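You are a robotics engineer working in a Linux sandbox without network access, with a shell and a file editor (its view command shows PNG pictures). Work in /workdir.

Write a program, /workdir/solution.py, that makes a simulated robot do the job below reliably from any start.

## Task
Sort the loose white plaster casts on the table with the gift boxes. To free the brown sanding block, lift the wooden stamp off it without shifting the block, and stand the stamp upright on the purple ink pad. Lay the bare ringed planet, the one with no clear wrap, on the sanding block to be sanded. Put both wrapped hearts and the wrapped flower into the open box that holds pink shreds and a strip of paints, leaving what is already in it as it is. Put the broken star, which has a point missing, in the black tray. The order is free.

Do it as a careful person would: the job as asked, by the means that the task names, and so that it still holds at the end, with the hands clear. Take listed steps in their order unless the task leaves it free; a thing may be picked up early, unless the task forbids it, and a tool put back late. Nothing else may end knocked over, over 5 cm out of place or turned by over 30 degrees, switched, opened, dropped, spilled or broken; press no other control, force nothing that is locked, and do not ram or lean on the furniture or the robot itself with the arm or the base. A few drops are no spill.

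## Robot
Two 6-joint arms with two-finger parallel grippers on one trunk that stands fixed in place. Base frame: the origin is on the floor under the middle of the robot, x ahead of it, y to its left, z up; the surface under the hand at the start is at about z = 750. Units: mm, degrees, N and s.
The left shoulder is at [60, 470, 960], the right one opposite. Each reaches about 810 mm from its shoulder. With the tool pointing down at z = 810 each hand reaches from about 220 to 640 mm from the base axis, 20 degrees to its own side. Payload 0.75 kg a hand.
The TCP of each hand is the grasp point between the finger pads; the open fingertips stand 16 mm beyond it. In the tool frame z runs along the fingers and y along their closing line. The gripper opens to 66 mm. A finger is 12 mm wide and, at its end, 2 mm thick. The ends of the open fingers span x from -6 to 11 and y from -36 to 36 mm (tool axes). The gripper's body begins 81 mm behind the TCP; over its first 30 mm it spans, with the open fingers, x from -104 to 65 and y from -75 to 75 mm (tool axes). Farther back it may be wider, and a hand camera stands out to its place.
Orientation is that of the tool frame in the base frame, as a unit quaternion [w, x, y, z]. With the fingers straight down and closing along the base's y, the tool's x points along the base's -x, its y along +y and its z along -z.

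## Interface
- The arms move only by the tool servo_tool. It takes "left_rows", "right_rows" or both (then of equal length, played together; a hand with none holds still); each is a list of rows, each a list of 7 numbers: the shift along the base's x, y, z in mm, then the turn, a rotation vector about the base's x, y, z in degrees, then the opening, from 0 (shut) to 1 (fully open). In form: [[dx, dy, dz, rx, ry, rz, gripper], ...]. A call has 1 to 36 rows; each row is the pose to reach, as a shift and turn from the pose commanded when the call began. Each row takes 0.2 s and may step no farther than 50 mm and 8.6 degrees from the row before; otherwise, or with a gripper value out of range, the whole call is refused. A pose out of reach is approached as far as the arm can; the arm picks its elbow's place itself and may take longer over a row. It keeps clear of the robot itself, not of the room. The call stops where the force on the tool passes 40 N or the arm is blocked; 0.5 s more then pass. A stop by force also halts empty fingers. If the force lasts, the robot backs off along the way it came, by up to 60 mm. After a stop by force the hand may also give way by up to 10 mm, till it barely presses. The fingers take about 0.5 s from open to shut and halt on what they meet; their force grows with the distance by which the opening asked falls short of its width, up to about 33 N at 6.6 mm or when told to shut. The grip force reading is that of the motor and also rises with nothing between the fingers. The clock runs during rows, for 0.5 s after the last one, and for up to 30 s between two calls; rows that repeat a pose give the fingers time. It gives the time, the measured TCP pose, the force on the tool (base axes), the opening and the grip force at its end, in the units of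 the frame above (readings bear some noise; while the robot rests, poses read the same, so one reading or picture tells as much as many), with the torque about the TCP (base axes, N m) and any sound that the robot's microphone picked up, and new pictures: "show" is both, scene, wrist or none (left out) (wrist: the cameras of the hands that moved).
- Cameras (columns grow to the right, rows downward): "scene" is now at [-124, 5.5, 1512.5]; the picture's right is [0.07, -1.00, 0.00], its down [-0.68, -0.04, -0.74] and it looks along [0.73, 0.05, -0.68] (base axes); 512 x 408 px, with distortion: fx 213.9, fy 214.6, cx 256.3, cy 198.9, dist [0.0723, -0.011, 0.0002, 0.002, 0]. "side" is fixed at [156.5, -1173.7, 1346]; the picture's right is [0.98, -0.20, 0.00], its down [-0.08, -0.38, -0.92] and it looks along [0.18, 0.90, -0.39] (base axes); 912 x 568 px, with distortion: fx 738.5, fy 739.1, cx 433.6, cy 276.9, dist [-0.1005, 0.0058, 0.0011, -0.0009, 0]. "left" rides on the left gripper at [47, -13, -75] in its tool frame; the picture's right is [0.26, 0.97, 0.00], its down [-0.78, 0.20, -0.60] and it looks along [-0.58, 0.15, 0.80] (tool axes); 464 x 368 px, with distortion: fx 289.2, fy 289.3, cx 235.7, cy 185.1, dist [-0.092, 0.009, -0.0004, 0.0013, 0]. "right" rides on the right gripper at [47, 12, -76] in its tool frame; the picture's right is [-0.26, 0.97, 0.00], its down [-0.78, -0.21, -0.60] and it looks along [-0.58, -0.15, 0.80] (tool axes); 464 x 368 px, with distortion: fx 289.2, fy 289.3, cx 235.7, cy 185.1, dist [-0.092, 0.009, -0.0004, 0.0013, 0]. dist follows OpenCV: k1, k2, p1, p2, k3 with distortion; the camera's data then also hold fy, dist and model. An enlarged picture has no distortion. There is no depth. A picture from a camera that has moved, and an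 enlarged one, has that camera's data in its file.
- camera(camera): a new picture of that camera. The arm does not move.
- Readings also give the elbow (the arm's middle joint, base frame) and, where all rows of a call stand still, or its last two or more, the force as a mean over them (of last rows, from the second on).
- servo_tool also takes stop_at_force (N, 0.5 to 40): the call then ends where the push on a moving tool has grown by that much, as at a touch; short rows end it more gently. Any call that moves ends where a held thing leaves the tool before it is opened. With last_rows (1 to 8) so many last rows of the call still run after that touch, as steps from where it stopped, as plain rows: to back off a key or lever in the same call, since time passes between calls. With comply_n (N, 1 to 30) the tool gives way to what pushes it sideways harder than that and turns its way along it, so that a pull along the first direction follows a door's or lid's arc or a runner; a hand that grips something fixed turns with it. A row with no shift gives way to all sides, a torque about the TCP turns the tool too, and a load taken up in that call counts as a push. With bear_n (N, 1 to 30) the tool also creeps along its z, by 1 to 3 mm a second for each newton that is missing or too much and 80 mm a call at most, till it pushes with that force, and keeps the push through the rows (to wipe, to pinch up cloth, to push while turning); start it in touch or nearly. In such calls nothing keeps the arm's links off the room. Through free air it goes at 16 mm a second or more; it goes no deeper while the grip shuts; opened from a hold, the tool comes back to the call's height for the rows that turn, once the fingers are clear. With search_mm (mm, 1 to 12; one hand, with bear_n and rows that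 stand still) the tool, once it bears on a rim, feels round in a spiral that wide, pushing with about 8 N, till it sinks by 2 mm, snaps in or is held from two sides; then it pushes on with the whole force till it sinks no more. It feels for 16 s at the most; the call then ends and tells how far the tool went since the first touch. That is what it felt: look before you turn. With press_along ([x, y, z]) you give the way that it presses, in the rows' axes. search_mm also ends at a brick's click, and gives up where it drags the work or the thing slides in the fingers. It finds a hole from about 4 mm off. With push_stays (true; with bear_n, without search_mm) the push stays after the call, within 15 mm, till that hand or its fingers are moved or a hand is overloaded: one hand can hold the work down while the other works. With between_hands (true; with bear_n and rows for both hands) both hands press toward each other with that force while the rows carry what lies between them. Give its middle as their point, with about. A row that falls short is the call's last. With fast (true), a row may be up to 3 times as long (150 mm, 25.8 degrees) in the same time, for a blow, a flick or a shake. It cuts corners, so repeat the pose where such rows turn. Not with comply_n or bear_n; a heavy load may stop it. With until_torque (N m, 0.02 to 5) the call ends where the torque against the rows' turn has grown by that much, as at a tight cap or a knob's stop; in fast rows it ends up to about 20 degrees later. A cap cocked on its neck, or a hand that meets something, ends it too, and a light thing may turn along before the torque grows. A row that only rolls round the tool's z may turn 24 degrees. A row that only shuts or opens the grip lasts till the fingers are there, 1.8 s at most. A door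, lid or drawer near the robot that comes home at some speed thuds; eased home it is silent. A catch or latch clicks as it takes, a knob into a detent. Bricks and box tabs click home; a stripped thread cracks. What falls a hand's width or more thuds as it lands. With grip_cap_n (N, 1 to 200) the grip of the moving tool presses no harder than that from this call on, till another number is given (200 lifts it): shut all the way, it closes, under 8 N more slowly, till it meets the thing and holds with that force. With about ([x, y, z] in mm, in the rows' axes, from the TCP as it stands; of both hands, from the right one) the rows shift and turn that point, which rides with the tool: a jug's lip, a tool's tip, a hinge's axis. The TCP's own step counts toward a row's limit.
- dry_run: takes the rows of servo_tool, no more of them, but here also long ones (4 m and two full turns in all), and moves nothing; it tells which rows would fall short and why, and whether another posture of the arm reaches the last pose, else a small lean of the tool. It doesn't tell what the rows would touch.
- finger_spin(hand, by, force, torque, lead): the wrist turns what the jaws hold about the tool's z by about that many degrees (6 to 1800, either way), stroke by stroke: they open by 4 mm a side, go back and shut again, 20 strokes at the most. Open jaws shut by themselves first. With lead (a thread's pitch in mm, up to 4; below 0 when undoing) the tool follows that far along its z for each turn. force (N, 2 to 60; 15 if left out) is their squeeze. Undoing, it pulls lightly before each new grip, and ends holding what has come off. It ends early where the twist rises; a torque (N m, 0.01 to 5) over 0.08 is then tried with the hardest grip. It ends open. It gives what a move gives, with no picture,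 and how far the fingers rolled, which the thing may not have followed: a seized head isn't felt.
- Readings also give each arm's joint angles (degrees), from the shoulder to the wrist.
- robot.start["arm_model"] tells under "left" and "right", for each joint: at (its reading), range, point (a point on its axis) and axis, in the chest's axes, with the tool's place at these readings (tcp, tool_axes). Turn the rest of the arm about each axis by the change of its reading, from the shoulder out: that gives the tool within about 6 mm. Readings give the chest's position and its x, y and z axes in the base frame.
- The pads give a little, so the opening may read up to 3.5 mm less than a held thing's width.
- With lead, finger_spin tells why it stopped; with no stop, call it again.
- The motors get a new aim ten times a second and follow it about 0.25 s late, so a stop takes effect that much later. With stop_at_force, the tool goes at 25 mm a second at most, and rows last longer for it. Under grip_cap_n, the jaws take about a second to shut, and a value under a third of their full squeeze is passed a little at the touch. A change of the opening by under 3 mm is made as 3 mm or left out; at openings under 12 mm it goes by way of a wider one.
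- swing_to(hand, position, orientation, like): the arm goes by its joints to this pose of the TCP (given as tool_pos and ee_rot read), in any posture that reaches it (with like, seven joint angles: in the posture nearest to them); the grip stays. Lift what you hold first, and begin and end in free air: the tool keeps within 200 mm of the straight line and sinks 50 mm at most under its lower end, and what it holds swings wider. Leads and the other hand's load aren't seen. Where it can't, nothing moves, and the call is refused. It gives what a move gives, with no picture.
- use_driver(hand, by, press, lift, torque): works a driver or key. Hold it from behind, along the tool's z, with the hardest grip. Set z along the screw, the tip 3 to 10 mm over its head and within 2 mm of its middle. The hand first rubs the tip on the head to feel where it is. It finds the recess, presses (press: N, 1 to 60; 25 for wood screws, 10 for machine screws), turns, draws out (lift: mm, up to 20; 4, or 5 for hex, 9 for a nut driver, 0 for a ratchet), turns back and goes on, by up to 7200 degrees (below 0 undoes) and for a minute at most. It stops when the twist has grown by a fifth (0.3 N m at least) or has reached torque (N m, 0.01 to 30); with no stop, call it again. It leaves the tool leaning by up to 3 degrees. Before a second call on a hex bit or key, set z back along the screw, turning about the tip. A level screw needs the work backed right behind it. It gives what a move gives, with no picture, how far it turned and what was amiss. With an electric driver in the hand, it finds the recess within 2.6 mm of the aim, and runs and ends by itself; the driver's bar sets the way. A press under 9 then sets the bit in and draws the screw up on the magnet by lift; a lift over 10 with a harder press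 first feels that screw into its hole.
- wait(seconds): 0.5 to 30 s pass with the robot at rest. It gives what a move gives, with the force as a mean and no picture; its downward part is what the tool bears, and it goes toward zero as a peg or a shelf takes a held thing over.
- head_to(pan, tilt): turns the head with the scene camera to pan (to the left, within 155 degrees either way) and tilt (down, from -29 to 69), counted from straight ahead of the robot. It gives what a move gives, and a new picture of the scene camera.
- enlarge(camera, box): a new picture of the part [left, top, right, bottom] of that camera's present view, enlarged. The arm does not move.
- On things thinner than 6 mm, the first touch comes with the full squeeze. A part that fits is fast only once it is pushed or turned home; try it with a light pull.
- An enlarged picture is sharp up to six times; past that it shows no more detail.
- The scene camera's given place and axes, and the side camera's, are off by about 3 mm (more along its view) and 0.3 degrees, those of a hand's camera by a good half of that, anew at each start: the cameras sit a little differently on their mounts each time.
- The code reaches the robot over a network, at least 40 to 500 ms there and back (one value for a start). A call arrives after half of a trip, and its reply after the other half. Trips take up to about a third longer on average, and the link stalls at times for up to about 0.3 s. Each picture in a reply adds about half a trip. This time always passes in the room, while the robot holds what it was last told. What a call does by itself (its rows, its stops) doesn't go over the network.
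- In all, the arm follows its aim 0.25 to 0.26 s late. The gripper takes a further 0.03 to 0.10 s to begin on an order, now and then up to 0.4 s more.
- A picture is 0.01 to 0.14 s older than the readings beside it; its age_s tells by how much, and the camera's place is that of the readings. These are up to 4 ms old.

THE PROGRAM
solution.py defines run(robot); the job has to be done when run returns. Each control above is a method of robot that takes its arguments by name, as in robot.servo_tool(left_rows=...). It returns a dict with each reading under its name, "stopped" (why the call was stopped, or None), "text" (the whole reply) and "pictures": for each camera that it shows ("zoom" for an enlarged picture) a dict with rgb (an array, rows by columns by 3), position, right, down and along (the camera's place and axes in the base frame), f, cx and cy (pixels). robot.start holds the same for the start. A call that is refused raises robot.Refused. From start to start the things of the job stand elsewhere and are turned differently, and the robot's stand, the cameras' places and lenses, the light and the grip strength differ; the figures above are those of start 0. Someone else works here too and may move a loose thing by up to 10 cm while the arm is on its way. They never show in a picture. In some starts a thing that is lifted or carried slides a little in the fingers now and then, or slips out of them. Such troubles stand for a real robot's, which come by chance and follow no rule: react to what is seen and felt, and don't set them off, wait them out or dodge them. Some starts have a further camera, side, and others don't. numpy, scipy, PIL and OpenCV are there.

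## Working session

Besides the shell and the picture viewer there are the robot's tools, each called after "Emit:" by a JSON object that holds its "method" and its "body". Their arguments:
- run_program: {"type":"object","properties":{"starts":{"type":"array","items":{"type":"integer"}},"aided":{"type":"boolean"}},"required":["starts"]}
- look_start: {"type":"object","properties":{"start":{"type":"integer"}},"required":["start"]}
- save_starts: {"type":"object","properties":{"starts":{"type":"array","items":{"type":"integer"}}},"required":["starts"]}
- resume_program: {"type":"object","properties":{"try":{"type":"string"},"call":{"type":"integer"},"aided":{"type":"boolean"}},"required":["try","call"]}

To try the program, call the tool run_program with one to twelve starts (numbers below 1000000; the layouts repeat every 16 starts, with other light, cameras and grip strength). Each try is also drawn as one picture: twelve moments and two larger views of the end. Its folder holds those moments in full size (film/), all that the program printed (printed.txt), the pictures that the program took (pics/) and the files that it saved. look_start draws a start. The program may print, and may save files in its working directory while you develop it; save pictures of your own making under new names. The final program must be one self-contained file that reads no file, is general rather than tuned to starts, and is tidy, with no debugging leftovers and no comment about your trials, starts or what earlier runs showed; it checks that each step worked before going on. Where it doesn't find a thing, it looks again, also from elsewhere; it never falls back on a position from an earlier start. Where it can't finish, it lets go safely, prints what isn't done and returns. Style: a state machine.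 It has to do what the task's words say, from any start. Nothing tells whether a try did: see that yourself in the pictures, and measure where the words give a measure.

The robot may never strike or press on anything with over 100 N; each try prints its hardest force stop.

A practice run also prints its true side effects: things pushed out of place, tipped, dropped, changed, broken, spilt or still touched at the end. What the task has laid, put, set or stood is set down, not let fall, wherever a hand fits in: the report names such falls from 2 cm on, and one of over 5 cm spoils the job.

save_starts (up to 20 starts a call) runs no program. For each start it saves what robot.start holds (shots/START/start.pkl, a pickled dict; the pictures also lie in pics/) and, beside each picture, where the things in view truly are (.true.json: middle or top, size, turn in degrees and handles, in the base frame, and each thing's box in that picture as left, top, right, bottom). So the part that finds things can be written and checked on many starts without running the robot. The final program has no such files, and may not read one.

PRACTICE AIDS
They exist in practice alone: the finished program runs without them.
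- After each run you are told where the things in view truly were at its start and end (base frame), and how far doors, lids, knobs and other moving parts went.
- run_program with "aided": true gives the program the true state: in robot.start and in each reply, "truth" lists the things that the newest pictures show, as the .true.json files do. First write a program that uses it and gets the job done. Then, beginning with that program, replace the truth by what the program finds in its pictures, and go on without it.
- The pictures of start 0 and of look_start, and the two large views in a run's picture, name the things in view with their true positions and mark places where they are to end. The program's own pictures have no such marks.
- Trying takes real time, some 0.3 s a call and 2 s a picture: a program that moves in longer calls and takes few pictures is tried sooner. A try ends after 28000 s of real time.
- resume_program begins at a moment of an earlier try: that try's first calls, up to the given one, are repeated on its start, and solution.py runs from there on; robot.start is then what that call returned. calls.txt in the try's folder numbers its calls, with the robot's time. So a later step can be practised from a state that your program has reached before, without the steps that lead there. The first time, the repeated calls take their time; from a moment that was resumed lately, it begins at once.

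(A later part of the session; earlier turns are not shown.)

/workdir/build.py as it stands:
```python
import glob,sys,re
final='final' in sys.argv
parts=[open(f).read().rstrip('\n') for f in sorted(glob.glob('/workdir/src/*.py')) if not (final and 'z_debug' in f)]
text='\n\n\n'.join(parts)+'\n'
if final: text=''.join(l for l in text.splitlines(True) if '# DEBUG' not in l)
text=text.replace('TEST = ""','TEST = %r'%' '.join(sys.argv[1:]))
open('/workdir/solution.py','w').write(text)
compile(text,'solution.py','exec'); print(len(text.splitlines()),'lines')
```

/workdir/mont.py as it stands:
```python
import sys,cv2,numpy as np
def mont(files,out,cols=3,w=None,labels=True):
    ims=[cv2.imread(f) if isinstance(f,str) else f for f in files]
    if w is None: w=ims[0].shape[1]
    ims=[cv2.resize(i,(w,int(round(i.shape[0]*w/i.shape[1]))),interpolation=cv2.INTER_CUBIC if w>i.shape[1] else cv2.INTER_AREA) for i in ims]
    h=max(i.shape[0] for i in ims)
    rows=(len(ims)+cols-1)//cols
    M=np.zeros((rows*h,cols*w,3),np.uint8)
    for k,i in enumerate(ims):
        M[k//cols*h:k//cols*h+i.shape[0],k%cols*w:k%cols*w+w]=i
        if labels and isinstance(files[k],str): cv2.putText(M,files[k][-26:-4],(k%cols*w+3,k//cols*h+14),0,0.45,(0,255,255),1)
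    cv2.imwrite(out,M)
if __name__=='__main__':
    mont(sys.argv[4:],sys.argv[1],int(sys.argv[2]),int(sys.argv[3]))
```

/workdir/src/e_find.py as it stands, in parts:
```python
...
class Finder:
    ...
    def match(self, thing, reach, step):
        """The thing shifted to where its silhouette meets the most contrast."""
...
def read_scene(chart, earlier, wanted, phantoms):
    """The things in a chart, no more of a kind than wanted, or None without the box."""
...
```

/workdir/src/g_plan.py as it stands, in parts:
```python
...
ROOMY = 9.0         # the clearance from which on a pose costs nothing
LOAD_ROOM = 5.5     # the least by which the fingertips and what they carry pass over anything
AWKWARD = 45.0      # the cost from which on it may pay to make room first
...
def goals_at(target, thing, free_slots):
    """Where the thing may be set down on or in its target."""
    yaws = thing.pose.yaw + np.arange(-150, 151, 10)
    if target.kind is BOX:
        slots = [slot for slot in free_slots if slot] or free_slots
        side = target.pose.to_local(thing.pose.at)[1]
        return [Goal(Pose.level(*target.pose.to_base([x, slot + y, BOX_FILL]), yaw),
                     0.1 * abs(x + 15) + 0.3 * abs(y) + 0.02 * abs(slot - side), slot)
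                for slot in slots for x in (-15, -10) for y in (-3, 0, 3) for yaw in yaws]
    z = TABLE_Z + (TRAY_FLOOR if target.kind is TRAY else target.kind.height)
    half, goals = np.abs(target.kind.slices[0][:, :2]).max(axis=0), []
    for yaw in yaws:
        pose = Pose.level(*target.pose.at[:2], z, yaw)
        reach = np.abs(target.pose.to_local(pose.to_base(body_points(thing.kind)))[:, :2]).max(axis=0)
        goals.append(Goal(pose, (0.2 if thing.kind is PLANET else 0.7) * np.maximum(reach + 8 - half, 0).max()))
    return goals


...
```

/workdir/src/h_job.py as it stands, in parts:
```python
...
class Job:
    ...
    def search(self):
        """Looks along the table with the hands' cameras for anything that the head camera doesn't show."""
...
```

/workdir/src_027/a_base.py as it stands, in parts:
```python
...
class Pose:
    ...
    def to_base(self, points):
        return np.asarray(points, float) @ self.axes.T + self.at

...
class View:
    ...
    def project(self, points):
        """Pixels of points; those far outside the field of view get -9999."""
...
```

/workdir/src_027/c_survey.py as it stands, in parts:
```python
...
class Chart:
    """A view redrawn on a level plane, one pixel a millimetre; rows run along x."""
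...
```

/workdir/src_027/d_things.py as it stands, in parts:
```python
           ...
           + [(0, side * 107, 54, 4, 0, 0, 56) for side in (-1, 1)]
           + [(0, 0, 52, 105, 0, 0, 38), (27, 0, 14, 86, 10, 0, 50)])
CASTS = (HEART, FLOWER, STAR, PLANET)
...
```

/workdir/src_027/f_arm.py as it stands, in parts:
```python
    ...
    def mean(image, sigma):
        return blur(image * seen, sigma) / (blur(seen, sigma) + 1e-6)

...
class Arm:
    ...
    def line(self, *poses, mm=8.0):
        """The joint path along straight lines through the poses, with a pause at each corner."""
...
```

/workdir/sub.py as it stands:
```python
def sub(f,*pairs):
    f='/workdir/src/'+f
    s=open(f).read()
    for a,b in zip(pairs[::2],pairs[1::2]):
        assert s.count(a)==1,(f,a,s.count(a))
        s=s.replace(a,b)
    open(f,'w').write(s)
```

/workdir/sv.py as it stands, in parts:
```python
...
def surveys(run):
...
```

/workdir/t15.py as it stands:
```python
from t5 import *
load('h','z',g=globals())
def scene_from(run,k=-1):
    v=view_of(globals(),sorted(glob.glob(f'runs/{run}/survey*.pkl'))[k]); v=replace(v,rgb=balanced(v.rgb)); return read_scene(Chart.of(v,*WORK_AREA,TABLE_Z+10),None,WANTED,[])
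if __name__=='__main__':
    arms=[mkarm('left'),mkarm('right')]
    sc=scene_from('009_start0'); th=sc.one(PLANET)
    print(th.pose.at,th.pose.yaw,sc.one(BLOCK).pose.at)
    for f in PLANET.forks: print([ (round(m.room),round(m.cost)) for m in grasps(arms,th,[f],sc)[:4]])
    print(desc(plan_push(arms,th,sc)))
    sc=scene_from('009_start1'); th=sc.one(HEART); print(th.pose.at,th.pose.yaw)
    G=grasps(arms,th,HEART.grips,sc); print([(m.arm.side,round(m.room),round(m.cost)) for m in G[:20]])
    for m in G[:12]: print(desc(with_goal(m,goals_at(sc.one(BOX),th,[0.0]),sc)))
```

```bash
cd /workdir; cat sv.py; ls runs/030_start145 ; ls runs/030_start145/film
```

```text
"""sv.py RUN : surveys of a final-build run, rebuilt from its zoom pictures"""
from t15 import *
import json,re
from mont import mont
def pic(f):
    d=json.load(open(f[:-4]+'.json')); d['rgb']=cv2.imread(f)[...,::-1].copy(); return d
def surveys(run):
    fs=sorted(glob.glob(f'runs/{run}/pics/*.png')); groups=[]; prev=None
    for f in fs:
        k=f.split('_')[-1]
        if k=='zoom.png':
            if prev!='zoom.png': groups.append([])
            groups[-1].append(f)
        prev=k
    return [(int(g[0].split('/')[-1][:3]),stitch([View.of(pic(f)) for f in g],*WORK_AREA)) for g in groups]
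if __name__=='__main__':
    run=sys.argv[1]; ims=[]; sc=None; last=-99; S=surveys(run)
    for i,(n,v) in enumerate(S):
        if i+1<len(S) and S[i+1][0]-n<8: continue
        ch=Chart.of(v,*WORK_AREA,TABLE_Z+10); sc=read_scene(ch,sc,WANTED,[])
        if not ims: b=sc.one(BOX).pose.at
        print(n,"; ".join("%s %.0f %.0f %.0f y%.0f s%.2f" % (t.kind.name.split()[-1], *t.pose.at, t.pose.yaw, t.score) for t in sc.things if t.kind in CASTS+(BOX,)))
        c=Chart.of(v,b[:2]+[-70,-260],b[:2]+[130,380],TABLE_Z+10); im=np.ascontiguousarray(np.clip(c.rgb,0,255).astype(np.uint8)[::-1,::-1,::-1]); cv2.putText(im,str(n),(3,14),0,.5,(0,255,255),1); ims.append(im)
    mont(ims,'v/a.png',2,800)
calls.txt
film
film.png
pics
printed.txt
solution.py
00_0s.png
01_17s.png
02_67s.png
03_99s.png
04_138s.png
05_187s.png
06_227s.png
07_311s.png
08_371s.png
09_441s.png
10_579s.png
11_596s.png
```

```bash
cd /workdir; sed -n 38,62p runs/030_start145/calls.txt | cut -c1-160; cat x6.py
```

```text
38 93.5 s servo_tool
39 96.0 s servo_tool
40 96.5 s camera
41 99.2 s servo_tool
42 101.5 s servo_tool
43 103.2 s servo_tool
44 111.0 s servo_tool
45 111.4 s camera
46 114.8 s servo_tool
47 116.2 s servo_tool
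48 117.5 s servo_tool
49 118.8 s servo_tool
50 120.2 s servo_tool
51 121.6 s servo_tool
52 122.9 s servo_tool
53 124.2 s servo_tool
54 125.5 s servo_tool
55 127.1 s servo_tool
56 129.9 s servo_tool
57 137.9 s servo_tool
58 138.4 s camera
59 139.2 s enlarge
60 139.8 s enlarge
61 140.4 s enlarge
62 141.0 s enlarge
import numpy as np, cv2
def run(robot):
    s=robot.start
    print(s['right_tool_pos'],s['right_force'],s['left_tool_pos'],s['left_force'],s['right_finger_gap'],s['left_finger_gap'])
    side='right' if s['right_tool_pos'][2]<s['left_tool_pos'][2] else 'left'
    p=np.array(s[side+'_tool_pos'],float)+[0,0,30]
    for cam in ('scene','side'):
        try: r=robot.camera(camera=cam)
        except robot.Refused: continue
        c=r['pictures'][cam]; d=p-np.array(c['position']); z=d@c['along']; u=c['cx']+c['f']*(d@c['right'])/z; v=c['cy']+c['f']*(d@c['down'])/z
        h=c['f']*150/z
        r=robot.enlarge(camera=cam,box=[int(u-h),int(v-.8*h),int(u+h),int(v+.8*h)])
        cv2.imwrite(f'z_{cam}.png',r['pictures']['zoom']['rgb'][...,::-1])
        for t in r.get('truth',[]):
            if any(k in t['name'] for k in ('heart','sample','flower','paint','wrapped','rocket')): print({k:v for k,v in t.items() if k in ('name','centre','top','yaw','tilt','foot_top_z','corners')})
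```

Emit:
{"method": "resume_program", "body": {"try": "030_start145", "call": 53, "aided": true}}

```text
start 145: the program ran to its end; ended at 127 s after 4 calls; force stops 0; side effects: sample paints tipped; sample star is still touched; stock heart is still touched; sample box is still touched; picture: runs/033_start145/film.png
truly, at the start (base frame, mm): stamp middle [414.0, -270.0, 820.0], turned -90.0 degrees; ink pad middle [410.0, -176.0, 757.0], turned 0.0 degrees; wrapped plaster heart middle [389.0, 250.0, 760.0], turned 93.0 degrees; sample box top [382.0, 79.0, 753.0], turned -88.0 degrees; wrapped plaster flower middle [398.0, 396.0, 760.0], turned 115.0 degrees; wrapped plaster heart middle [413.0, -90.0, 793.0], turned -90.0 degrees; plaster planet middle [415.0, -350.0, 761.0], turned 0.0 degrees; sanding block middle [415.0, -270.0, 766.0], turned -90.0 degrees; broken plaster star middle [393.0, -463.0, 759.0], turned -129.0 degrees; black tray top [530.0, -420.0, 754.0], turned -89.0 degrees; sample box tuck flap middle [476.0, 82.0, 928.0], turned to 59.0 degrees (shut 0.0, open 90.0); sample box lid middle [456.0, 81.0, 855.0], turned to 115.0 degrees (shut 0.0, open 150.0); orange paint pot lid middle [409.0, 38.0, 797.0], turned to -0.0 degrees (shut 0.0, open 160.0); green paint pot lid middle [409.0, 66.0, 797.0], turned to -0.0 degrees (shut 0.0, open 160.0); pink paint pot lid middle [410.0, 9.0, 797.0], turned to -0.0 degrees (shut 0.0, open 160.0); yellow paint pot lid middle [408.0, 95.0, 797.0], turned to -0.0 degrees (shut 0.0, open 160.0)
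truly, at the end (base frame, mm): stamp middle [414.0, -270.0, 820.0], turned -90.0 degrees; ink pad middle [410.0, -176.0, 757.0], turned 0.0 degrees; wrapped plaster heart middle [389.0, 250.0, 760.0], turned 93.0 degrees; sample box top [384.0, 80.0, 753.0], turned -88.0 degrees; wrapped plaster flower middle [398.0, 396.0, 760.0], turned 115.0 degrees; wrapped plaster heart middle [369.0, 24.0, 799.0], turned -159.0 degrees; plaster planet middle [415.0, -350.0, 761.0], turned 0.0 degrees; sanding block middle [415.0, -270.0, 766.0], turned -90.0 degrees; broken plaster star middle [393.0, -463.0, 759.0], turned -129.0 degrees; black tray top [530.0, -420.0, 754.0], turned -89.0 degrees; wrapped plaster star middle [380.0, 21.0, 779.0], turned -52.0 degrees; pink paint pot lid middle [409.0, 11.0, 796.0], turned to -0.0 degrees (shut 0.0, open 160.0); orange paint pot lid middle [407.0, 40.0, 796.0], turned to -0.0 degrees (shut 0.0, open 160.0); green paint pot lid middle [405.0, 68.0, 796.0], turned to -0.0 degrees (shut 0.0, open 160.0); plaster rocket middle [373.0, 78.0, 781.0], turned -88.0 degrees; paper shred middle [430.0, 47.0, 786.0], its own corners [[430.0, 70.0, 787.0], [433.0, 24.0, 789.0], [430.0, 23.0, 785.0], [427.0, 70.0, 784.0]], 100% lying open
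truly, parts that move: sample box tuck flap turns from 0 (shut) to 90 (open) degrees: 59 at the start, 59 to 59 on the way, 59 at the end; sample box lid turns from 0 (shut) to 150 (open) degrees: 115 at the start, 115 to 115 on the way, 115 at the end; orange paint pot lid turns from 0 (shut) to 160 (open) degrees: -0 at the start, -0 to -0 on the way, -0 at the end; green paint pot lid turns from 0 (shut) to 160 (open) degrees: -0 at the start, -0 to -0 on the way, -0 at the end; pink paint pot lid turns from 0 (shut) to 160 (open) degrees: -0 at the start, -0 to -0 on the way, -0 at the end; yellow paint pot lid turns from 0 (shut) to 160 (open) degrees: -0 at the start, -0 to -0 on the way, -0 at the end; gift box lid turns from 0 (shut) to 150 (open) degrees: -0 at the start, -0 to -0 on the way, -0 at the end; gift box lid turns from 0 (shut) to 150 (open) degrees: -0 at the start, -0 to -0 on the way, -0 at the end
[361.3, 28.0, 800.6] [3.0, 8.3, 12.2] [286.3, 519.2, 1080.5] [1.6, 0.1, 0.0] 55.2 66.0
{'name': 'wrapped plaster heart', 'centre': [389.0, 250.0, 760.0], 'yaw': 93.0, 'tilt': 0, 'foot_top_z': [750.0, 771.0]}
{'name': 'sample box', 'top': [384.0, 80.0, 753.0], 'yaw': -88.0}
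{'name': 'wrapped plaster flower', 'centre': [398.0, 396.0, 760.0], 'yaw': 115.0, 'tilt': 0, 'foot_top_z': [750.0, 770.0]}
{'name': 'wrapped plaster heart', 'centre': [369.0, 24.0, 799.0], 'yaw': -159.0, 'tilt': 1, 'foot_top_z': [788.0, 810.0]}
{'name': 'wrapped plaster star', 'centre': [380.0, 21.0, 779.0], 'yaw': -52.0, 'tilt': 0, 'foot_top_z': [768.0, 789.0]}
{'name': 'pink paint pot lid', 'centre': [410.0, 11.0, 796.0]}
{'name': 'orange paint pot lid', 'centre': [408.0, 40.0, 796.0]}
{'name': 'green paint pot lid', 'centre': [406.0, 68.0, 796.0]}
{'name': 'plaster rocket', 'centre': [373.0, 78.0, 781.0], 'yaw': -88.0, 'tilt': 0, 'foot_top_z': [768.0, 794.0]}
{'name': 'wrapped plaster heart', 'centre': [389.0, 250.0, 760.0], 'yaw': 93.0, 'tilt': 0, 'foot_top_z': [750.0, 771.0]}
{'name': 'sample box', 'top': [384.0, 80.0, 753.0], 'yaw': -88.0}
{'name': 'wrapped plaster flower', 'centre': [398.0, 396.0, 760.0], 'yaw': 115.0, 'tilt': 0, 'foot_top_z': [750.0, 770.0]}
{'name': 'wrapped plaster heart', 'centre': [369.0, 24.0, 799.0], 'yaw': -159.0, 'tilt': 1, 'foot_top_z': [788.0, 810.0]}
{'name': 'wrapped plaster star', 'centre': [380.0, 21.0, 779.0], 'yaw': -52.0, 'tilt': 0, 'foot_top_z': [768.0, 789.0]}
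{'name': 'pink paint pot lid', 'centre': [409.0, 11.0, 796.0]}
{'name': 'orange paint pot lid', 'centre': [407.0, 40.0, 796.0]}
{'name': 'green paint pot lid', 'centre': [406.0, 68.0, 796.0]}
{'name': 'plaster rocket', 'centre': [373.0, 78.0, 781.0], 'yaw': -88.0, 'tilt': 0, 'foot_top_z': [768.0, 794.0]}
```

```bash
cd /workdir; ls runs/033_start145 runs/033_start145/pics; python3 mont.py v/a.png 2 700 runs/033_start145/z_scene.png runs/033_start145/z_side.png 2>&1 | tail -1
```

```text
runs/033_start145:
calls.txt
film
film.png
pics
printed.txt
solution.py
z_scene.png
z_side.png

runs/033_start145/pics:
071_scene.json
071_scene.png
072_zoom.json
072_zoom.png
073_side.json
073_side.png
074_zoom.json
074_zoom.png
```

View /workdir/v/a.png

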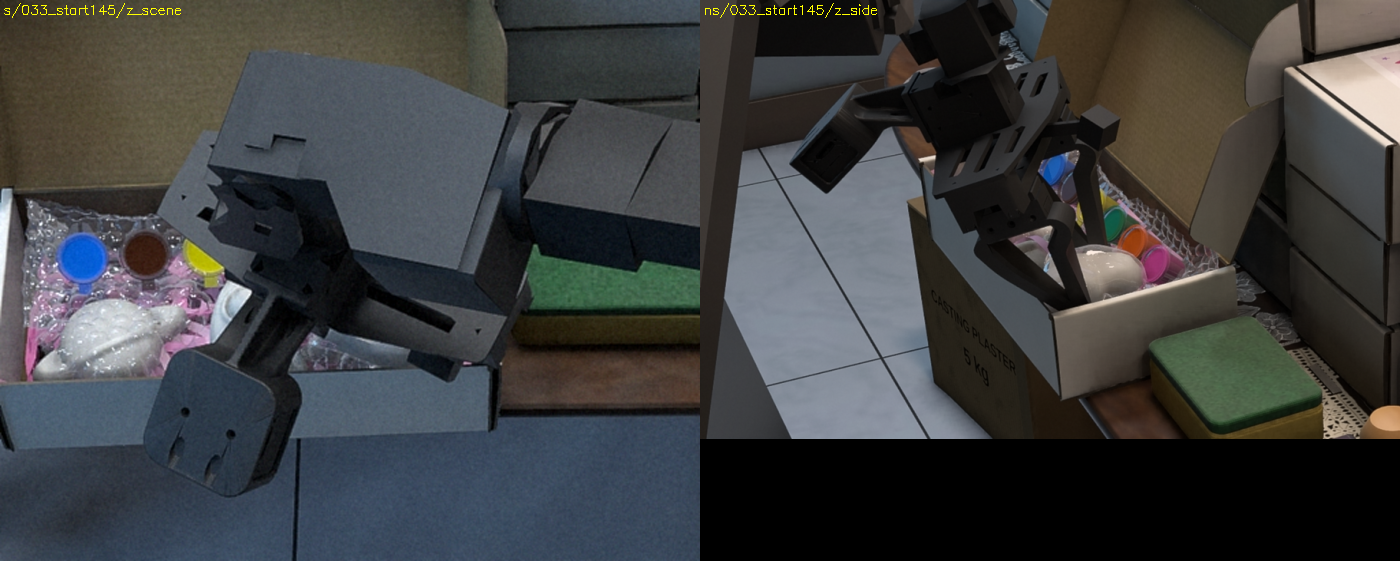

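```bash
cd /workdir; cat > t58.py <<'E'
from sv import *
ims=[]
for run in sys.argv[1:]:
    S=surveys(run); n,v=S[0]
    ch=Chart.of(v,*WORK_AREA,TABLE_Z+10); sc=read_scene(ch,None,WANTED,[]); b=sc.one(BOX).pose
    print(run,b.at,b.yaw)
    xs=np.arange(70,-70,-.2); ys=np.arange(120,-120,-.2)
    P=np.stack(np.broadcast_arrays(xs[:,None],ys[None,:],47.0),-1)
    px=v.project(b.to_base(P.reshape(-1,3))).reshape(len(xs),len(ys),2).astype(np.float32)
    im=cv2.remap(np.float32(v.rgb),px[...,0],px[...,1],cv2.INTER_CUBIC); im=np.ascontiguousarray(np.clip(np.nan_to_num(im),0,255).astype(np.uint8)[...,::-1])
    for x in range(-60,61,10):
        r=int((70-x)/.2); cv2.line(im,(0,r),(1200,r),(0,255,255) if x==0 else (90,90,90),1); cv2.putText(im,str(x),(2,r-2),0,.5,(0,255,255),1)
    ims.append(im)
mont(ims,'v/a.png',1,1200)
E
python3 build.py >/dev/null; python3 t58.py 030_start145 030_start140
```

```text
030_start145 [381.3  79.6 750. ] 1.5000000000000002
030_start140 [278.3 131.7 750. ] 1.5000000000000002
```

View /workdir/v/a.png

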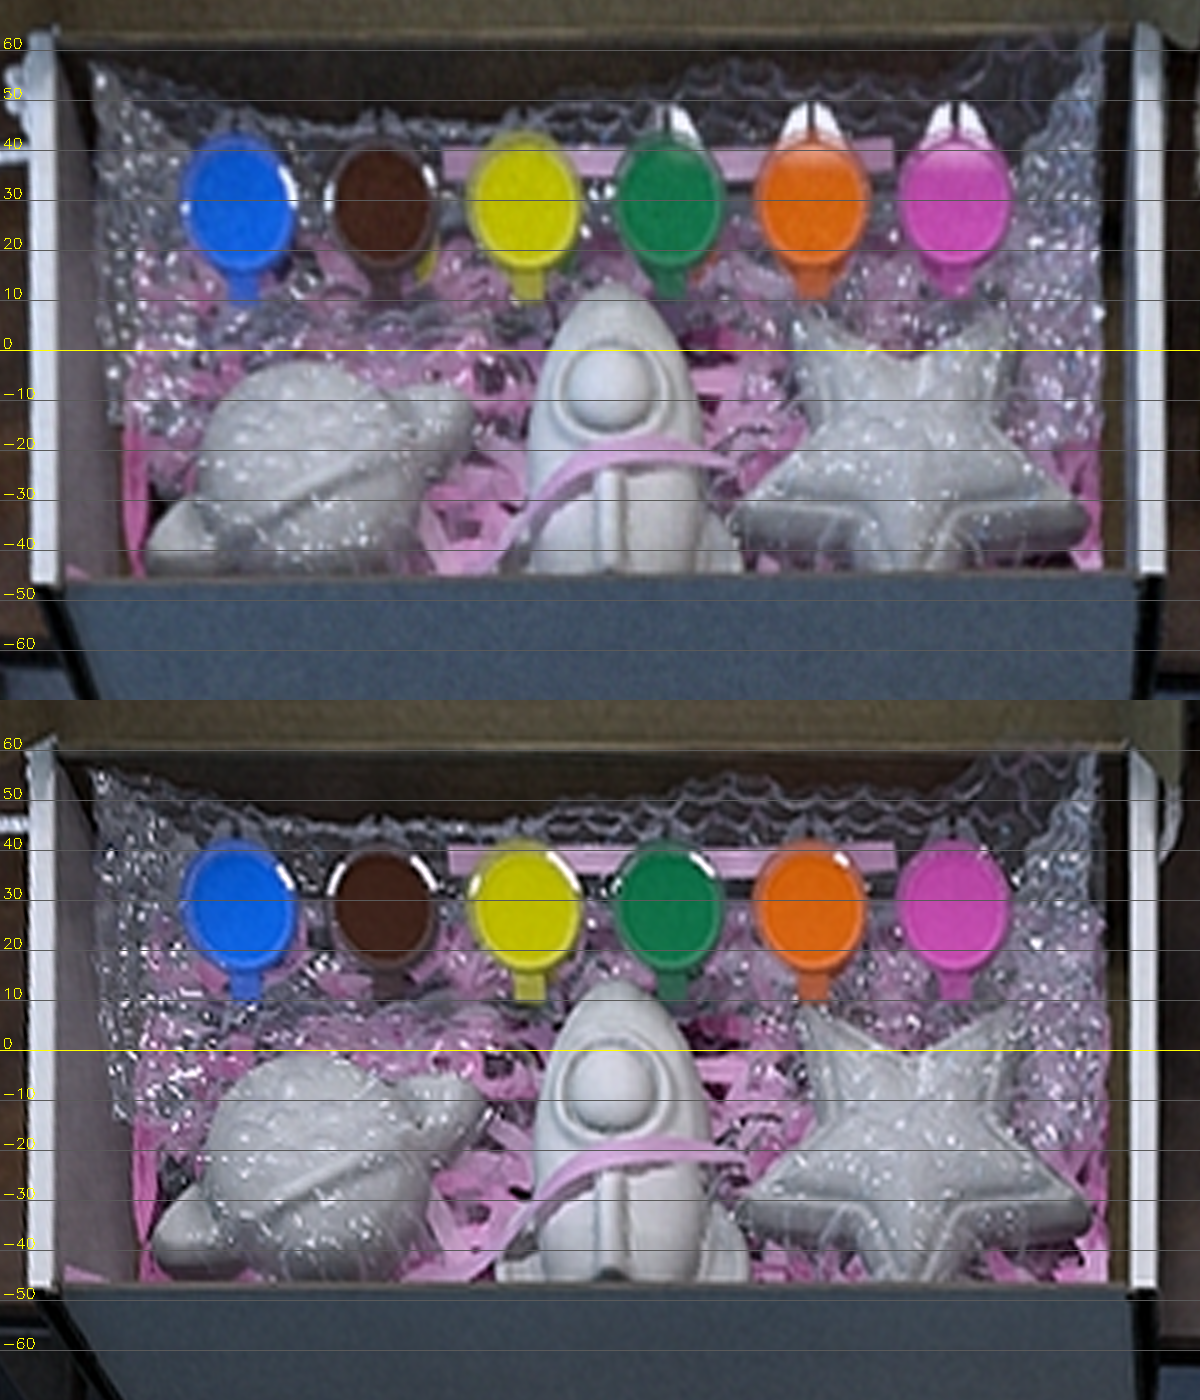

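```bash
cd /workdir; cat > t59.py <<'E'
import glob,re,numpy as np
rows=[]
for f in sorted(glob.glob('runs/02[1-9]*/debug.txt')+glob.glob('runs/03*/debug.txt')):
    cur=None; feel=''
    for l in open(f):
        if l.startswith('MOVE'): cur=l if 'slot None' not in l else None
        if l.startswith('  feel'): feel=l.split()
        if cur and l.startswith('  set miss'):
            v=[float(x) for x in re.search(r'\[(.*)\]',l).group(1).split()]
            slot=float(re.search(r'slot (\S+)',cur).group(1)); rows.append((slot,v[2],feel[-1]=='touch','right' in cur,v[0],v[1]))
r=np.array(rows,float)
for s in (-63,0,63):
    q=r[r[:,0]==s]; print(s,len(q),'z at touch',np.percentile(q[:,1],[0,10,25,50,75,90,100]).round(1),'touch',q[:,2].mean().round(2),'xy',q[:,4:].mean(0).round(1),q[:,4:].std(0).round(1))
E
python3 t59.py; cat dbg.py; grep -n "def desc" -A8 t15.py
```

```text
-63 39 z at touch [-5.7 -1.6 -0.2  1.3  2.4  4.   5.7] touch 1.0 xy [1.6 0.6] [0.9 2.2]
0 34 z at touch [ 1.9  2.8  3.6  4.2  5.6  7.5 12.3] touch 1.0 xy [ 2.1 -1.4] [1.  0.9]
63 38 z at touch [-2.2 -1.2 -0.9 -0.4  0.6  2.2  4.4] touch 1.0 xy [1.2 0. ] [0.6 1.5]
import sys,re
# compact debug view: scene lines show only what changed
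for run in sys.argv[1:]:
    print('==',run); last={}
    for l in open(f'/workdir/runs/{run}/debug.txt'):
        l=l.rstrip()
        if l.startswith('scene:'):
            cur={}
            for t in l[7:].split('; '):
                w=t.split(); n=w[0]
                if n=='heart': n+='S' if float(w[3])>770 else 'T'
                if n in cur: n+='2'
                cur[n]=(t,[float(v) for v in w[1:4]],float(w[5][1:]))
            ch=[cur[n][0] for n in cur if n not in last or max(abs(a-b) for a,b in zip(cur[n][1],last[n][1]))>2.5]
            gone=[n for n in last if n not in cur]
            print('scene:','; '.join(ch),'GONE '+','.join(gone) if gone else ''); last=cur
        elif l.startswith('[carry'): continue
        else:
            l=re.sub(r"(left|right) joints allow[^|]*\| ",'',l); l=re.sub(r' +',' ',l)
            print(l[:210])
```

```bash
cd /workdir; cp -r src src_030; cat > /tmp/e.py <<'E'
from sub import sub
sub('d_things.py','(27, 0, 14, 86, 10, 0, 50)])','(24, 0, 17, 84, 8, 0, 50)])')
sub('g_plan.py','LOAD_ROOM = 5.5 ','LOAD_ROOM = 11.0',
 '0.1 * abs(x + 15) + 0.3 * abs(y) + 0.02 * abs(slot - side), slot)\n                for slot in slots for x in (-15, -10) for y in (-3, 0, 3) for yaw in yaws]',
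 '0.3 * abs(y) + 0.02 * abs(slot - side), slot)\n                for slot in slots for x in (-19,) for y in (-3, 0, 3) for yaw in yaws]')
E
PYTHONPATH=. python3 /tmp/e.py; python3 build.py; (python3 t45.py 0 1 2 3 4 5 6 7 > /tmp/a1.txt 2>&1 &  python3 t45.py 8 9 10 11 12 13 14 15 > /tmp/a2.txt 2>&1; wait); cat /tmp/a1.txt /tmp/a2.txt | cut -c1-170
```

```text
1886 lines
0 box [332. 229.] 33s LEFT [] 
   heartS l y-138 l-20 q5=69 room10 t-20 up42 bk46,0 g63.0 cost40 tip18 hand10 low11 xout-13 xin-21 q5min38
   lower l y-137 l-20 q5=11 room11 t-50 up32 bk51,0 g-63.0 cost44 tip0 hand5 low11 xout-17 xin-17 q5min24
   PRE heart l y-34 l32 q5=23 room17 t-30 up16 bk0,0 gNone cost27 tip0 hand16 low16 xout15 xin15 q5min20
   heart l y-152 l-4 q5=24 room12 t-10 up42 bk33,0 g0.0 cost24 tip9 hand10 low16 xout-19 xin-19 q5min31
1 box [382.  79.] 15s LEFT [] 
   heartS r y-142 l-16 q5=36 room10 t-80 up32 bk49,0 g-63.0 cost41 tip0 hand10 low12 xout-17 xin-17 q5min42
   lower l y176 l-4 q5=29 room10 t0 up32 bk29,0 g63.0 cost22 tip9 hand13 low12 xout-20 xin-21 q5min30
   heart l y-39 l20 q5=11 room5 t50 up32 bk20,0 g0.0 cost37 tip0 hand16 low15 xout-19 xin-19 q5min23
2 box [332. 179.] 26s LEFT [] 
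   heartS r y-135 l-20 q5=37 room9 t0 up42 bk39,0 g-63.0 cost39 tip9 hand9 low11 xout-13 xin-17 q5min40
   lower l y-155 l-8 q5=18 room14 t0 up32 bk32,0 g63.0 cost26 tip9 hand11 low12 xout-19 xin-21 q5min23
   PRE heart l y-43 l28 q5=15 room5 t-30 up16 bk0,0 gNone cost41 tip0 hand11 low11 xout-7 xin-7 q5min13
   heart l y26 l32 q5=25 room32 t-20 up32 bk23,0 g0.0 cost24 tip0 hand13 low11 xout-15 xin-19 q5min27
3 box [382.  29.] 15s LEFT [] 
   heartS r y41 l24 q5=19 room8 t-20 up42 bk46,0 g63.0 cost48 tip18 hand19 low11 xout-13 xin-21 q5min22
   lower l y-139 l-8 q5=33 room13 t-50 up32 bk34,0 g-63.0 cost27 tip9 hand12 low11 xout-17 xin-17 q5min36
   heart l y-23 l16 q5=21 room11 t-150 up42 bk32,0 g0.0 cost35 tip18 hand13 low15 xout-19 xin-19 q5min20
4 box [382.  79.] 18s LEFT [] 
   heartS r y-141 l-16 q5=36 room9 t-90 up32 bk51,0 g-63.0 cost38 tip0 hand9 low11 xout-17 xin-17 q5min41
   lower l y-157 l-12 q5=23 room12 t-10 up32 bk42,0 g63.0 cost26 tip0 hand7 low12 xout-19 xin-21 q5min36
   heart l y-137 l-4 q5=37 room10 t-30 up42 bk19,0 g0.0 cost21 tip18 hand12 low11 xout-14 xin-19 q5min33
5 box [282.  79.] 26s LEFT [] 
   heartS r y-140 l-16 q5=29 room8 t-80 up32 bk52,0 g-63.0 cost40 tip0 hand8 low12 xout-17 xin-17 q5min36
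   lower l y-101 l-12 q5=31 room10 t-60 up32 bk17,0 g63.0 cost22 tip0 hand9 low12 xout-20 xin-21 q5min34
   PRE heart l y-53 l36 q5=24 room15 t-30 up16 bk0,0 gNone cost51 tip0 hand3 low16 xout15 xin15 q5min21
   heart l y-164 l0 q5=28 room9 t140 up42 bk23,0 g0.0 cost37 tip18 hand3 low14 xout-14 xin-19 q5min32
6 box [282. 179.] 73s LEFT [] 
   heartS l y-136 l-24 q5=81 room10 t-20 up42 bk46,0 g63.0 cost40 tip18 hand11 low11 xout-13 xin-21 q5min47
   PRE lower l y86 l36 q5=40 room8 t0 up16 bk0,0 gNone cost29 tip0 hand8 low16 xout15 xin15 q5min42
   PRE lower l y86 l36 q5=45 room9 t0 up16 bk0,0 gNone cost27 tip0 hand9 low16 xout15 xin15 q5min47
   PRE lower l y86 l36 q5=45 room9 t0 up16 bk0,0 gNone cost27 tip0 hand9 low16 xout15 xin15 q5min47
   PRE lower l y86 l36 q5=45 room9 t0 up16 bk0,0 gNone cost27 tip0 hand9 low16 xout15 xin15 q5min47
   PRE lower l y86 l36 q5=45 room9 t0 up16 bk0,0 gNone cost27 tip0 hand9 low16 xout15 xin15 q5min47
   lower l y-94 l-28 q5=38 room3 t-100 up32 bk31,0 g-63.0 cost51 tip9 hand1 low11 xout-17 xin-17 q5min36
   PRE heart l y-124 l16 q5=31 room3 t30 up16 bk0,0 gNone cost45 tip0 hand3 low16 xout-16 xin-16 q5min29
   heart l y-101 l-12 q5=30 room12 t-90 up42 bk23,0 g0.0 cost23 tip18 hand12 low12 xout-14 xin-19 q5min37
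7 box [382.  79.] 37s LEFT [] 
   heartS r y48 l28 q5=17 room10 t-80 up32 bk49,0 g-63.0 cost47 tip0 hand12 low12 xout-17 xin-17 q5min23
   PRE lower l y122 l-36 q5=25 room18 t0 up16 bk0,0 gNone cost24 tip0 hand16 low16 xout15 xin15 q5min26
   lower l y-178 l-4 q5=30 room14 t0 up32 bk26,0 g63.0 cost20 tip9 hand15 low12 xout-19 xin-21 q5min32
   PRE heart l y-48 l40 q5=21 room21 t0 up16 bk0,0 gNone cost30 tip0 hand16 low13 xout15 xin15 q5min20
   heart l y-140 l-4 q5=35 room10 t-10 up32 bk33,0 g0.0 cost31 tip9 hand12 low12 xout-19 xin-19 q5min37
8 box [432. 129.] 15s LEFT [] 
   heartS r y42 l28 q5=28 room10 t10 up42 bk42,0 g-63.0 cost44 tip18 hand17 low11 xout-13 xin-17 q5min23
   lower l y-156 l-12 q5=27 room10 t-10 up32 bk44,0 g63.0 cost26 tip0 hand5 low12 xout-20 xin-21 q5min37
   heart l y-138 l0 q5=41 room11 t-30 up42 bk11,0 g0.0 cost21 tip18 hand12 low11 xout-14 xin-19 q5min31
9 box [432.  79.] 26s LEFT [] 
   heartS r y45 l28 q5=22 room10 t0 up42 bk39,0 g-63.0 cost44 tip9 hand14 low11 xout-13 xin-17 q5min19
   lower l y-148 l-8 q5=35 room11 t-30 up32 bk35,0 g63.0 cost20 tip9 hand10 low11 xout-19 xin-21 q5min35
   PRE heart l y130 l-24 q5=16 room9 t-30 up16 bk0,0 gNone cost32 tip0 hand12 low16 xout15 xin15 q5min19
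   heart l y19 l20 q5=29 room5 t-10 up32 bk23,0 g0.0 cost22 tip0 hand12 low12 xout-14 xin-19 q5min35
10 box [382. 179.] 12s LEFT [] 
   heartS r y-135 l-20 q5=42 room9 t0 up42 bk39,0 g-63.0 cost40 tip9 hand9 low11 xout-13 xin-17 q5min41
   lower l y-126 l-28 q5=23 room9 t-40 up32 bk20,0 g63.0 cost27 tip9 hand13 low11 xout-18 xin-21 q5min25
   heart l y58 l28 q5=33 room11 t-30 up32 bk45,0 g0.0 cost39 tip9 hand11 low11 xout-19 xin-19 q5min40
11 box [332. 129.] 22s LEFT [] 
   heartS r y-139 l-20 q5=32 room10 t10 up42 bk42,0 g-63.0 cost45 tip9 hand7 low11 xout-13 xin-17 q5min35
   lower l y-141 l0 q5=27 room13 t-20 up32 bk12,0 g63.0 cost21 tip9 hand9 low11 xout-19 xin-21 q5min32
   heart l y-95 l8 q5=29 room11 t90 up42 bk7,0 g0.0 cost26 tip9 hand13 low13 xout-13 xin-19 q5min29
12 box [282. 129.] 31s LEFT [] 
   heartS r y-141 l-16 q5=35 room9 t-80 up32 bk51,0 g-63.0 cost39 tip0 hand9 low11 xout-17 xin-17 q5min41
   lower l y-116 l-12 q5=25 room10 t-50 up32 bk7,0 g63.0 cost22 tip0 hand10 low12 xout-19 xin-21 q5min32
   PRE heart l y119 l-32 q5=24 room16 t0 up16 bk0,0 gNone cost30 tip0 hand16 low16 xout15 xin15 q5min22
   heart l y-54 l12 q5=13 room10 t40 up32 bk23,0 g0.0 cost31 tip0 hand6 low12 xout-14 xin-19 q5min28
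13 box [382. 179.] 27s LEFT [] 
   heartS r y-135 l-24 q5=35 room10 t0 up70 bk27,0 g-63.0 cost50 tip0 hand17 low13 xout-8 xin-17 q5min45
   lower l y-109 l-12 q5=33 room13 t-50 up32 bk8,0 g63.0 cost20 tip0 hand9 low11 xout-19 xin-21 q5min33
   PRE heart l y132 l-36 q5=24 room17 t0 up16 bk0,0 gNone cost26 tip0 hand16 low15 xout15 xin15 q5min23
   heart l y-140 l-4 q5=31 room9 t-10 up32 bk33,0 g0.0 cost32 tip9 hand11 low12 xout-19 xin-19 q5min32
14 box [282. 229.] 90s LEFT [] 
   heartS l y-136 l-24 q5=71 room10 t-20 up42 bk46,0 g63.0 cost40 tip18 hand11 low11 xout-13 xin-21 q5min43
   PRE lower l y-108 l-32 q5=32 room10 t0 up16 bk0,0 gNone cost24 tip0 hand10 low16 xout15 xin15 q5min34
   PRE lower l y-108 l-36 q5=36 room16 t0 up16 bk0,0 gNone cost25 tip0 hand16 low16 xout15 xin15 q5min38
   PRE lower l y-108 l-36 q5=36 room16 t0 up16 bk0,0 gNone cost25 tip0 hand16 low16 xout15 xin15 q5min38
   PRE lower l y-108 l-36 q5=36 room16 t0 up16 bk0,0 gNone cost25 tip0 hand16 low16 xout15 xin15 q5min38
   PRE lower l y-108 l-36 q5=36 room16 t0 up16 bk0,0 gNone cost25 tip0 hand16 low16 xout15 xin15 q5min38
   lower l y-108 l-24 q5=25 room12 t-80 up70 bk7,0 g-63.0 cost47 tip9 hand6 low13 xout-6 xin-17 q5min41
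   heart l y79 l8 q5=23 room11 t-80 up42 bk14,0 g0.0 cost26 tip0 hand9 low14 xout-14 xin-19 q5min36
15 box [382. 179.] 26s LEFT [] 
   heartS r y41 l28 q5=30 room10 t10 up42 bk39,0 g-63.0 cost45 tip18 hand16 low11 xout-13 xin-17 q5min31
   lower l y-151 l0 q5=33 room9 t-20 up32 bk17,0 g63.0 cost20 tip9 hand9 low12 xout-19 xin-21 q5min34
   PRE heart l y132 l-36 q5=24 room18 t0 up16 bk0,0 gNone cost26 tip0 hand16 low13 xout15 xin15 q5min24
   heart l y-140 l-4 q5=31 room10 t-10 up32 bk33,0 g0.0 cost31 tip9 hand12 low12 xout-19 xin-19 q5min32
```

```bash
cd /workdir; cat > t60.py <<'E'
import glob,re,numpy as np
rows=[]
for f in sorted(glob.glob('runs/02[1-9]*/debug.txt')+glob.glob('runs/03*/debug.txt')):
    cur=None; n=0
    for l in open(f):
        if l.startswith('MOVE'): cur=l if 'slot None' not in l else None; n+=1; d={}
        m=re.match(r'  (\w+) miss \[(.*)\]',l)
        if cur and m:
            d[m.group(1)]=[float(x) for x in m.group(2).split()]
            if m.group(1)=='set' and 'carried' in d and 'down' in d: rows.append((f.split('/')[1],n,cur.split(':')[1].split('cost')[0],d['down'][2],d['shut'][2],*d['carried'][:3],d['set'][2]))
for r in rows:
    if r[1]==1: print(*r)
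r=np.array([x[5:8] for x in rows if x[1]>1]); print(r.mean(0),r.std(0),r.min(0),r.max(0))
E
python3 t60.py; cat runs/032_start143/printed.txt | head -3; grep -n "" runs/030_start143/calls.txt | sed -n 40,48p
```

```text
021_start108 1  right y-136 l-20 q5=27 room10 turn-80 up24 bk24 slot -63.0  2.5 2.8 -0.1 -0.4 -0.1 5.7
021_start109 1  right y-130 l-24 q5=29 room8 turn0 up34 bk24 slot -63.0  2.4 3.1 -1.1 0.0 -0.7 4.0
021_start110 1  left y-138 l-20 q5=69 room10 turn-20 up34 bk40 slot 63.0  2.1 0.4 0.6 0.6 -0.2 -0.2
021_start111 1  right y50 l28 q5=29 room10 turn0 up34 bk24 slot -63.0  1.3 2.0 -0.9 -1.3 -1.2 2.2
021_start112 1  left y-138 l-20 q5=71 room10 turn-20 up34 bk40 slot 63.0  0.1 -1.5 -0.5 0.9 -0.6 -1.1
021_start113 1  right y-140 l-16 q5=33 room9 turn-80 up34 bk40 slot -63.0  1.6 1.6 -0.2 -0.9 -1.3 2.5
021_start114 1  left y-142 l-16 q5=76 room9 turn-10 up34 bk40 slot 63.0  0.8 0.3 0.6 0.1 -0.6 -2.2
021_start115 1  right y41 l24 q5=19 room7 turn-20 up34 bk40 slot 63.0  1.0 1.1 -1.0 0.7 0.5 -1.2
021_start118 1  left y-138 l-20 q5=81 room10 turn-20 up34 bk40 slot 63.0  0.1 -2.1 -0.4 1.8 -3.9 4.4
021_start119 1  right y51 l28 q5=17 room10 turn0 up24 bk12 slot -63.0  1.0 1.1 -1.7 -2.0 -1.3 1.4
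022_start109 1  right y-137 l-24 q5=31 room10 turn0 up32 bk38 tip9 slot -63.0  4.0 4.5 -1.3 -0.0 -0.9 5.7
022_start110 1  left y-138 l-24 q5=71 room10 turn-20 up32 bk43 tip0 slot 63.0  2.2 0.9 0.4 0.8 -1.1 0.6
022_start114 1  left y-135 l-20 q5=82 room8 turn-20 up32 bk40 tip0 slot 63.0  1.8 0.7 -0.4 -0.4 2.0 -1.3
022_start117 1  right y-136 l-20 q5=24 room8 turn-20 up32 bk41 tip9 slot 63.0  1.3 1.9 0.1 -0.7 -0.5 0.5
023_start120 1  right y43 l28 q5=27 room10 turn0 up32 bk48 tip0 slot -63.0  2.6 3.3 -0.7 -1.1 -0.5 1.6
023_start121 1  right y48 l28 q5=25 room10 turn-70 up32 bk48 tip0 slot -63.0  2.7 3.3 -0.7 -0.1 -0.7 0.9
023_start122 1  right y-136 l-24 q5=35 room9 turn0 up32 bk49 tip0 slot -63.0  3.6 3.9 -0.7 -0.6 0.6 4.2
023_start123 1  right y-132 l-24 q5=24 room8 turn-70 up32 bk48 tip0 slot -63.0  1.9 2.0 -0.4 -0.4 -1.5 2.1
023_start124 1  right y-138 l-20 q5=28 room10 turn-70 up32 bk47 tip0 slot -63.0  0.7 0.9 -2.1 -1.0 -1.0 0.2
023_start125 1  right y-137 l-24 q5=30 room10 turn0 up32 bk49 tip0 slot -63.0  1.3 1.2 0.0 1.1 -0.6 -0.2
026_start124 1  left y-145 l-16 q5=80 room10 turn-10 up32 bk41 tip9 slot 63.0  3.4 1.8 -2.1 1.3 -1.8 -0.9
026_start126 1  left y-139 l-20 q5=68 room9 turn-20 up32 bk42 tip9 slot 63.0  1.2 0.3 -0.6 0.4 -1.2 1.1
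026_start127 1  right y-137 l-24 q5=37 room10 turn0 up32 bk39 tip9 slot -63.0  2.8 3.4 -0.1 -0.4 0.1 2.1
026_start128 1  left y-139 l-20 q5=69 room10 turn-20 up32 bk42 tip9 slot 63.0  0.2 -0.6 -0.4 -0.3 -0.9 -0.7
026_start129 1  right y-138 l-24 q5=20 room10 turn0 up32 bk39 tip9 slot -63.0  1.1 1.0 -0.2 0.0 0.0 2.9
026_start130 1  left y-133 l-24 q5=86 room10 turn-20 up32 bk41 tip0 slot 63.0  2.0 -1.5 -0.9 -0.8 -1.3 2.9
027_start131 1  right y48 l28 q5=14 room10 turn-20 up32 bk43 tip0 slot 63.0  0.9 1.3 0.6 -0.9 0.6 -0.9
027_start132 1  right y48 l28 q5=16 room10 turn-80 up32 bk49 tip9 slot -63.0  2.1 2.3 -1.6 0.4 0.3 2.5
027_start133 1  right y-135 l-20 q5=25 room7 turn-20 up32 bk42 tip0 slot 63.0  0.3 0.6 -1.4 -1.9 -1.1 -1.0
027_start134 1  left y-132 l-24 q5=87 room8 turn-20 up32 bk41 tip9 slot 63.0  1.6 -1.4 -1.5 2.0 -0.7 -0.8
027_start135 1  right y-140 l-20 q5=29 room10 turn-70 up32 bk49 tip9 slot -63.0  1.5 2.0 -1.1 -0.1 -0.2 2.6
027_start136 1  right y56 l28 q5=28 room9 turn-10 up32 bk39 tip0 slot -63.0  2.6 3.2 -0.4 0.4 0.3 1.3
031_start141 1  right y55 l28 q5=23 room10 turn-10 up32 bk38 tip0 slot -63.0  0.3 0.4 0.1 -1.6 -0.8 4.4
031_start143 1  right y56 l28 q5=30 room10 turn-10 up32 bk37 tip9 slot -63.0  2.1 2.2 -0.5 1.0 -0.2 1.5
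031_start145 1  right y-140 l-20 q5=27 room8 turn-70 up32 bk51 tip0 slot -63.0  3.1 3.3 -0.7 -0.2 -0.7 1.5
[-0.68157895  0.24078947 -0.47105263] [0.6832027  0.85226905 0.78686851] [-2.2 -2.2 -2.5] [1.7 2.2 1.2]
time_s: 98.4
left_tool_pos: [287.0, 510.4, 1084.4]
left_ee_rot: [-0.015, 0.015, 1.0, -0.023]
40:40 89.2 s servo_tool
41:41 91.4 s servo_tool
42:42 93.0 s servo_tool
43:43 98.4 s servo_tool
44:44 98.7 s camera
45:45 101.8 s servo_tool
46:46 103.0 s servo_tool
47:47 104.2 s servo_tool
48:48 105.3 s servo_tool
```

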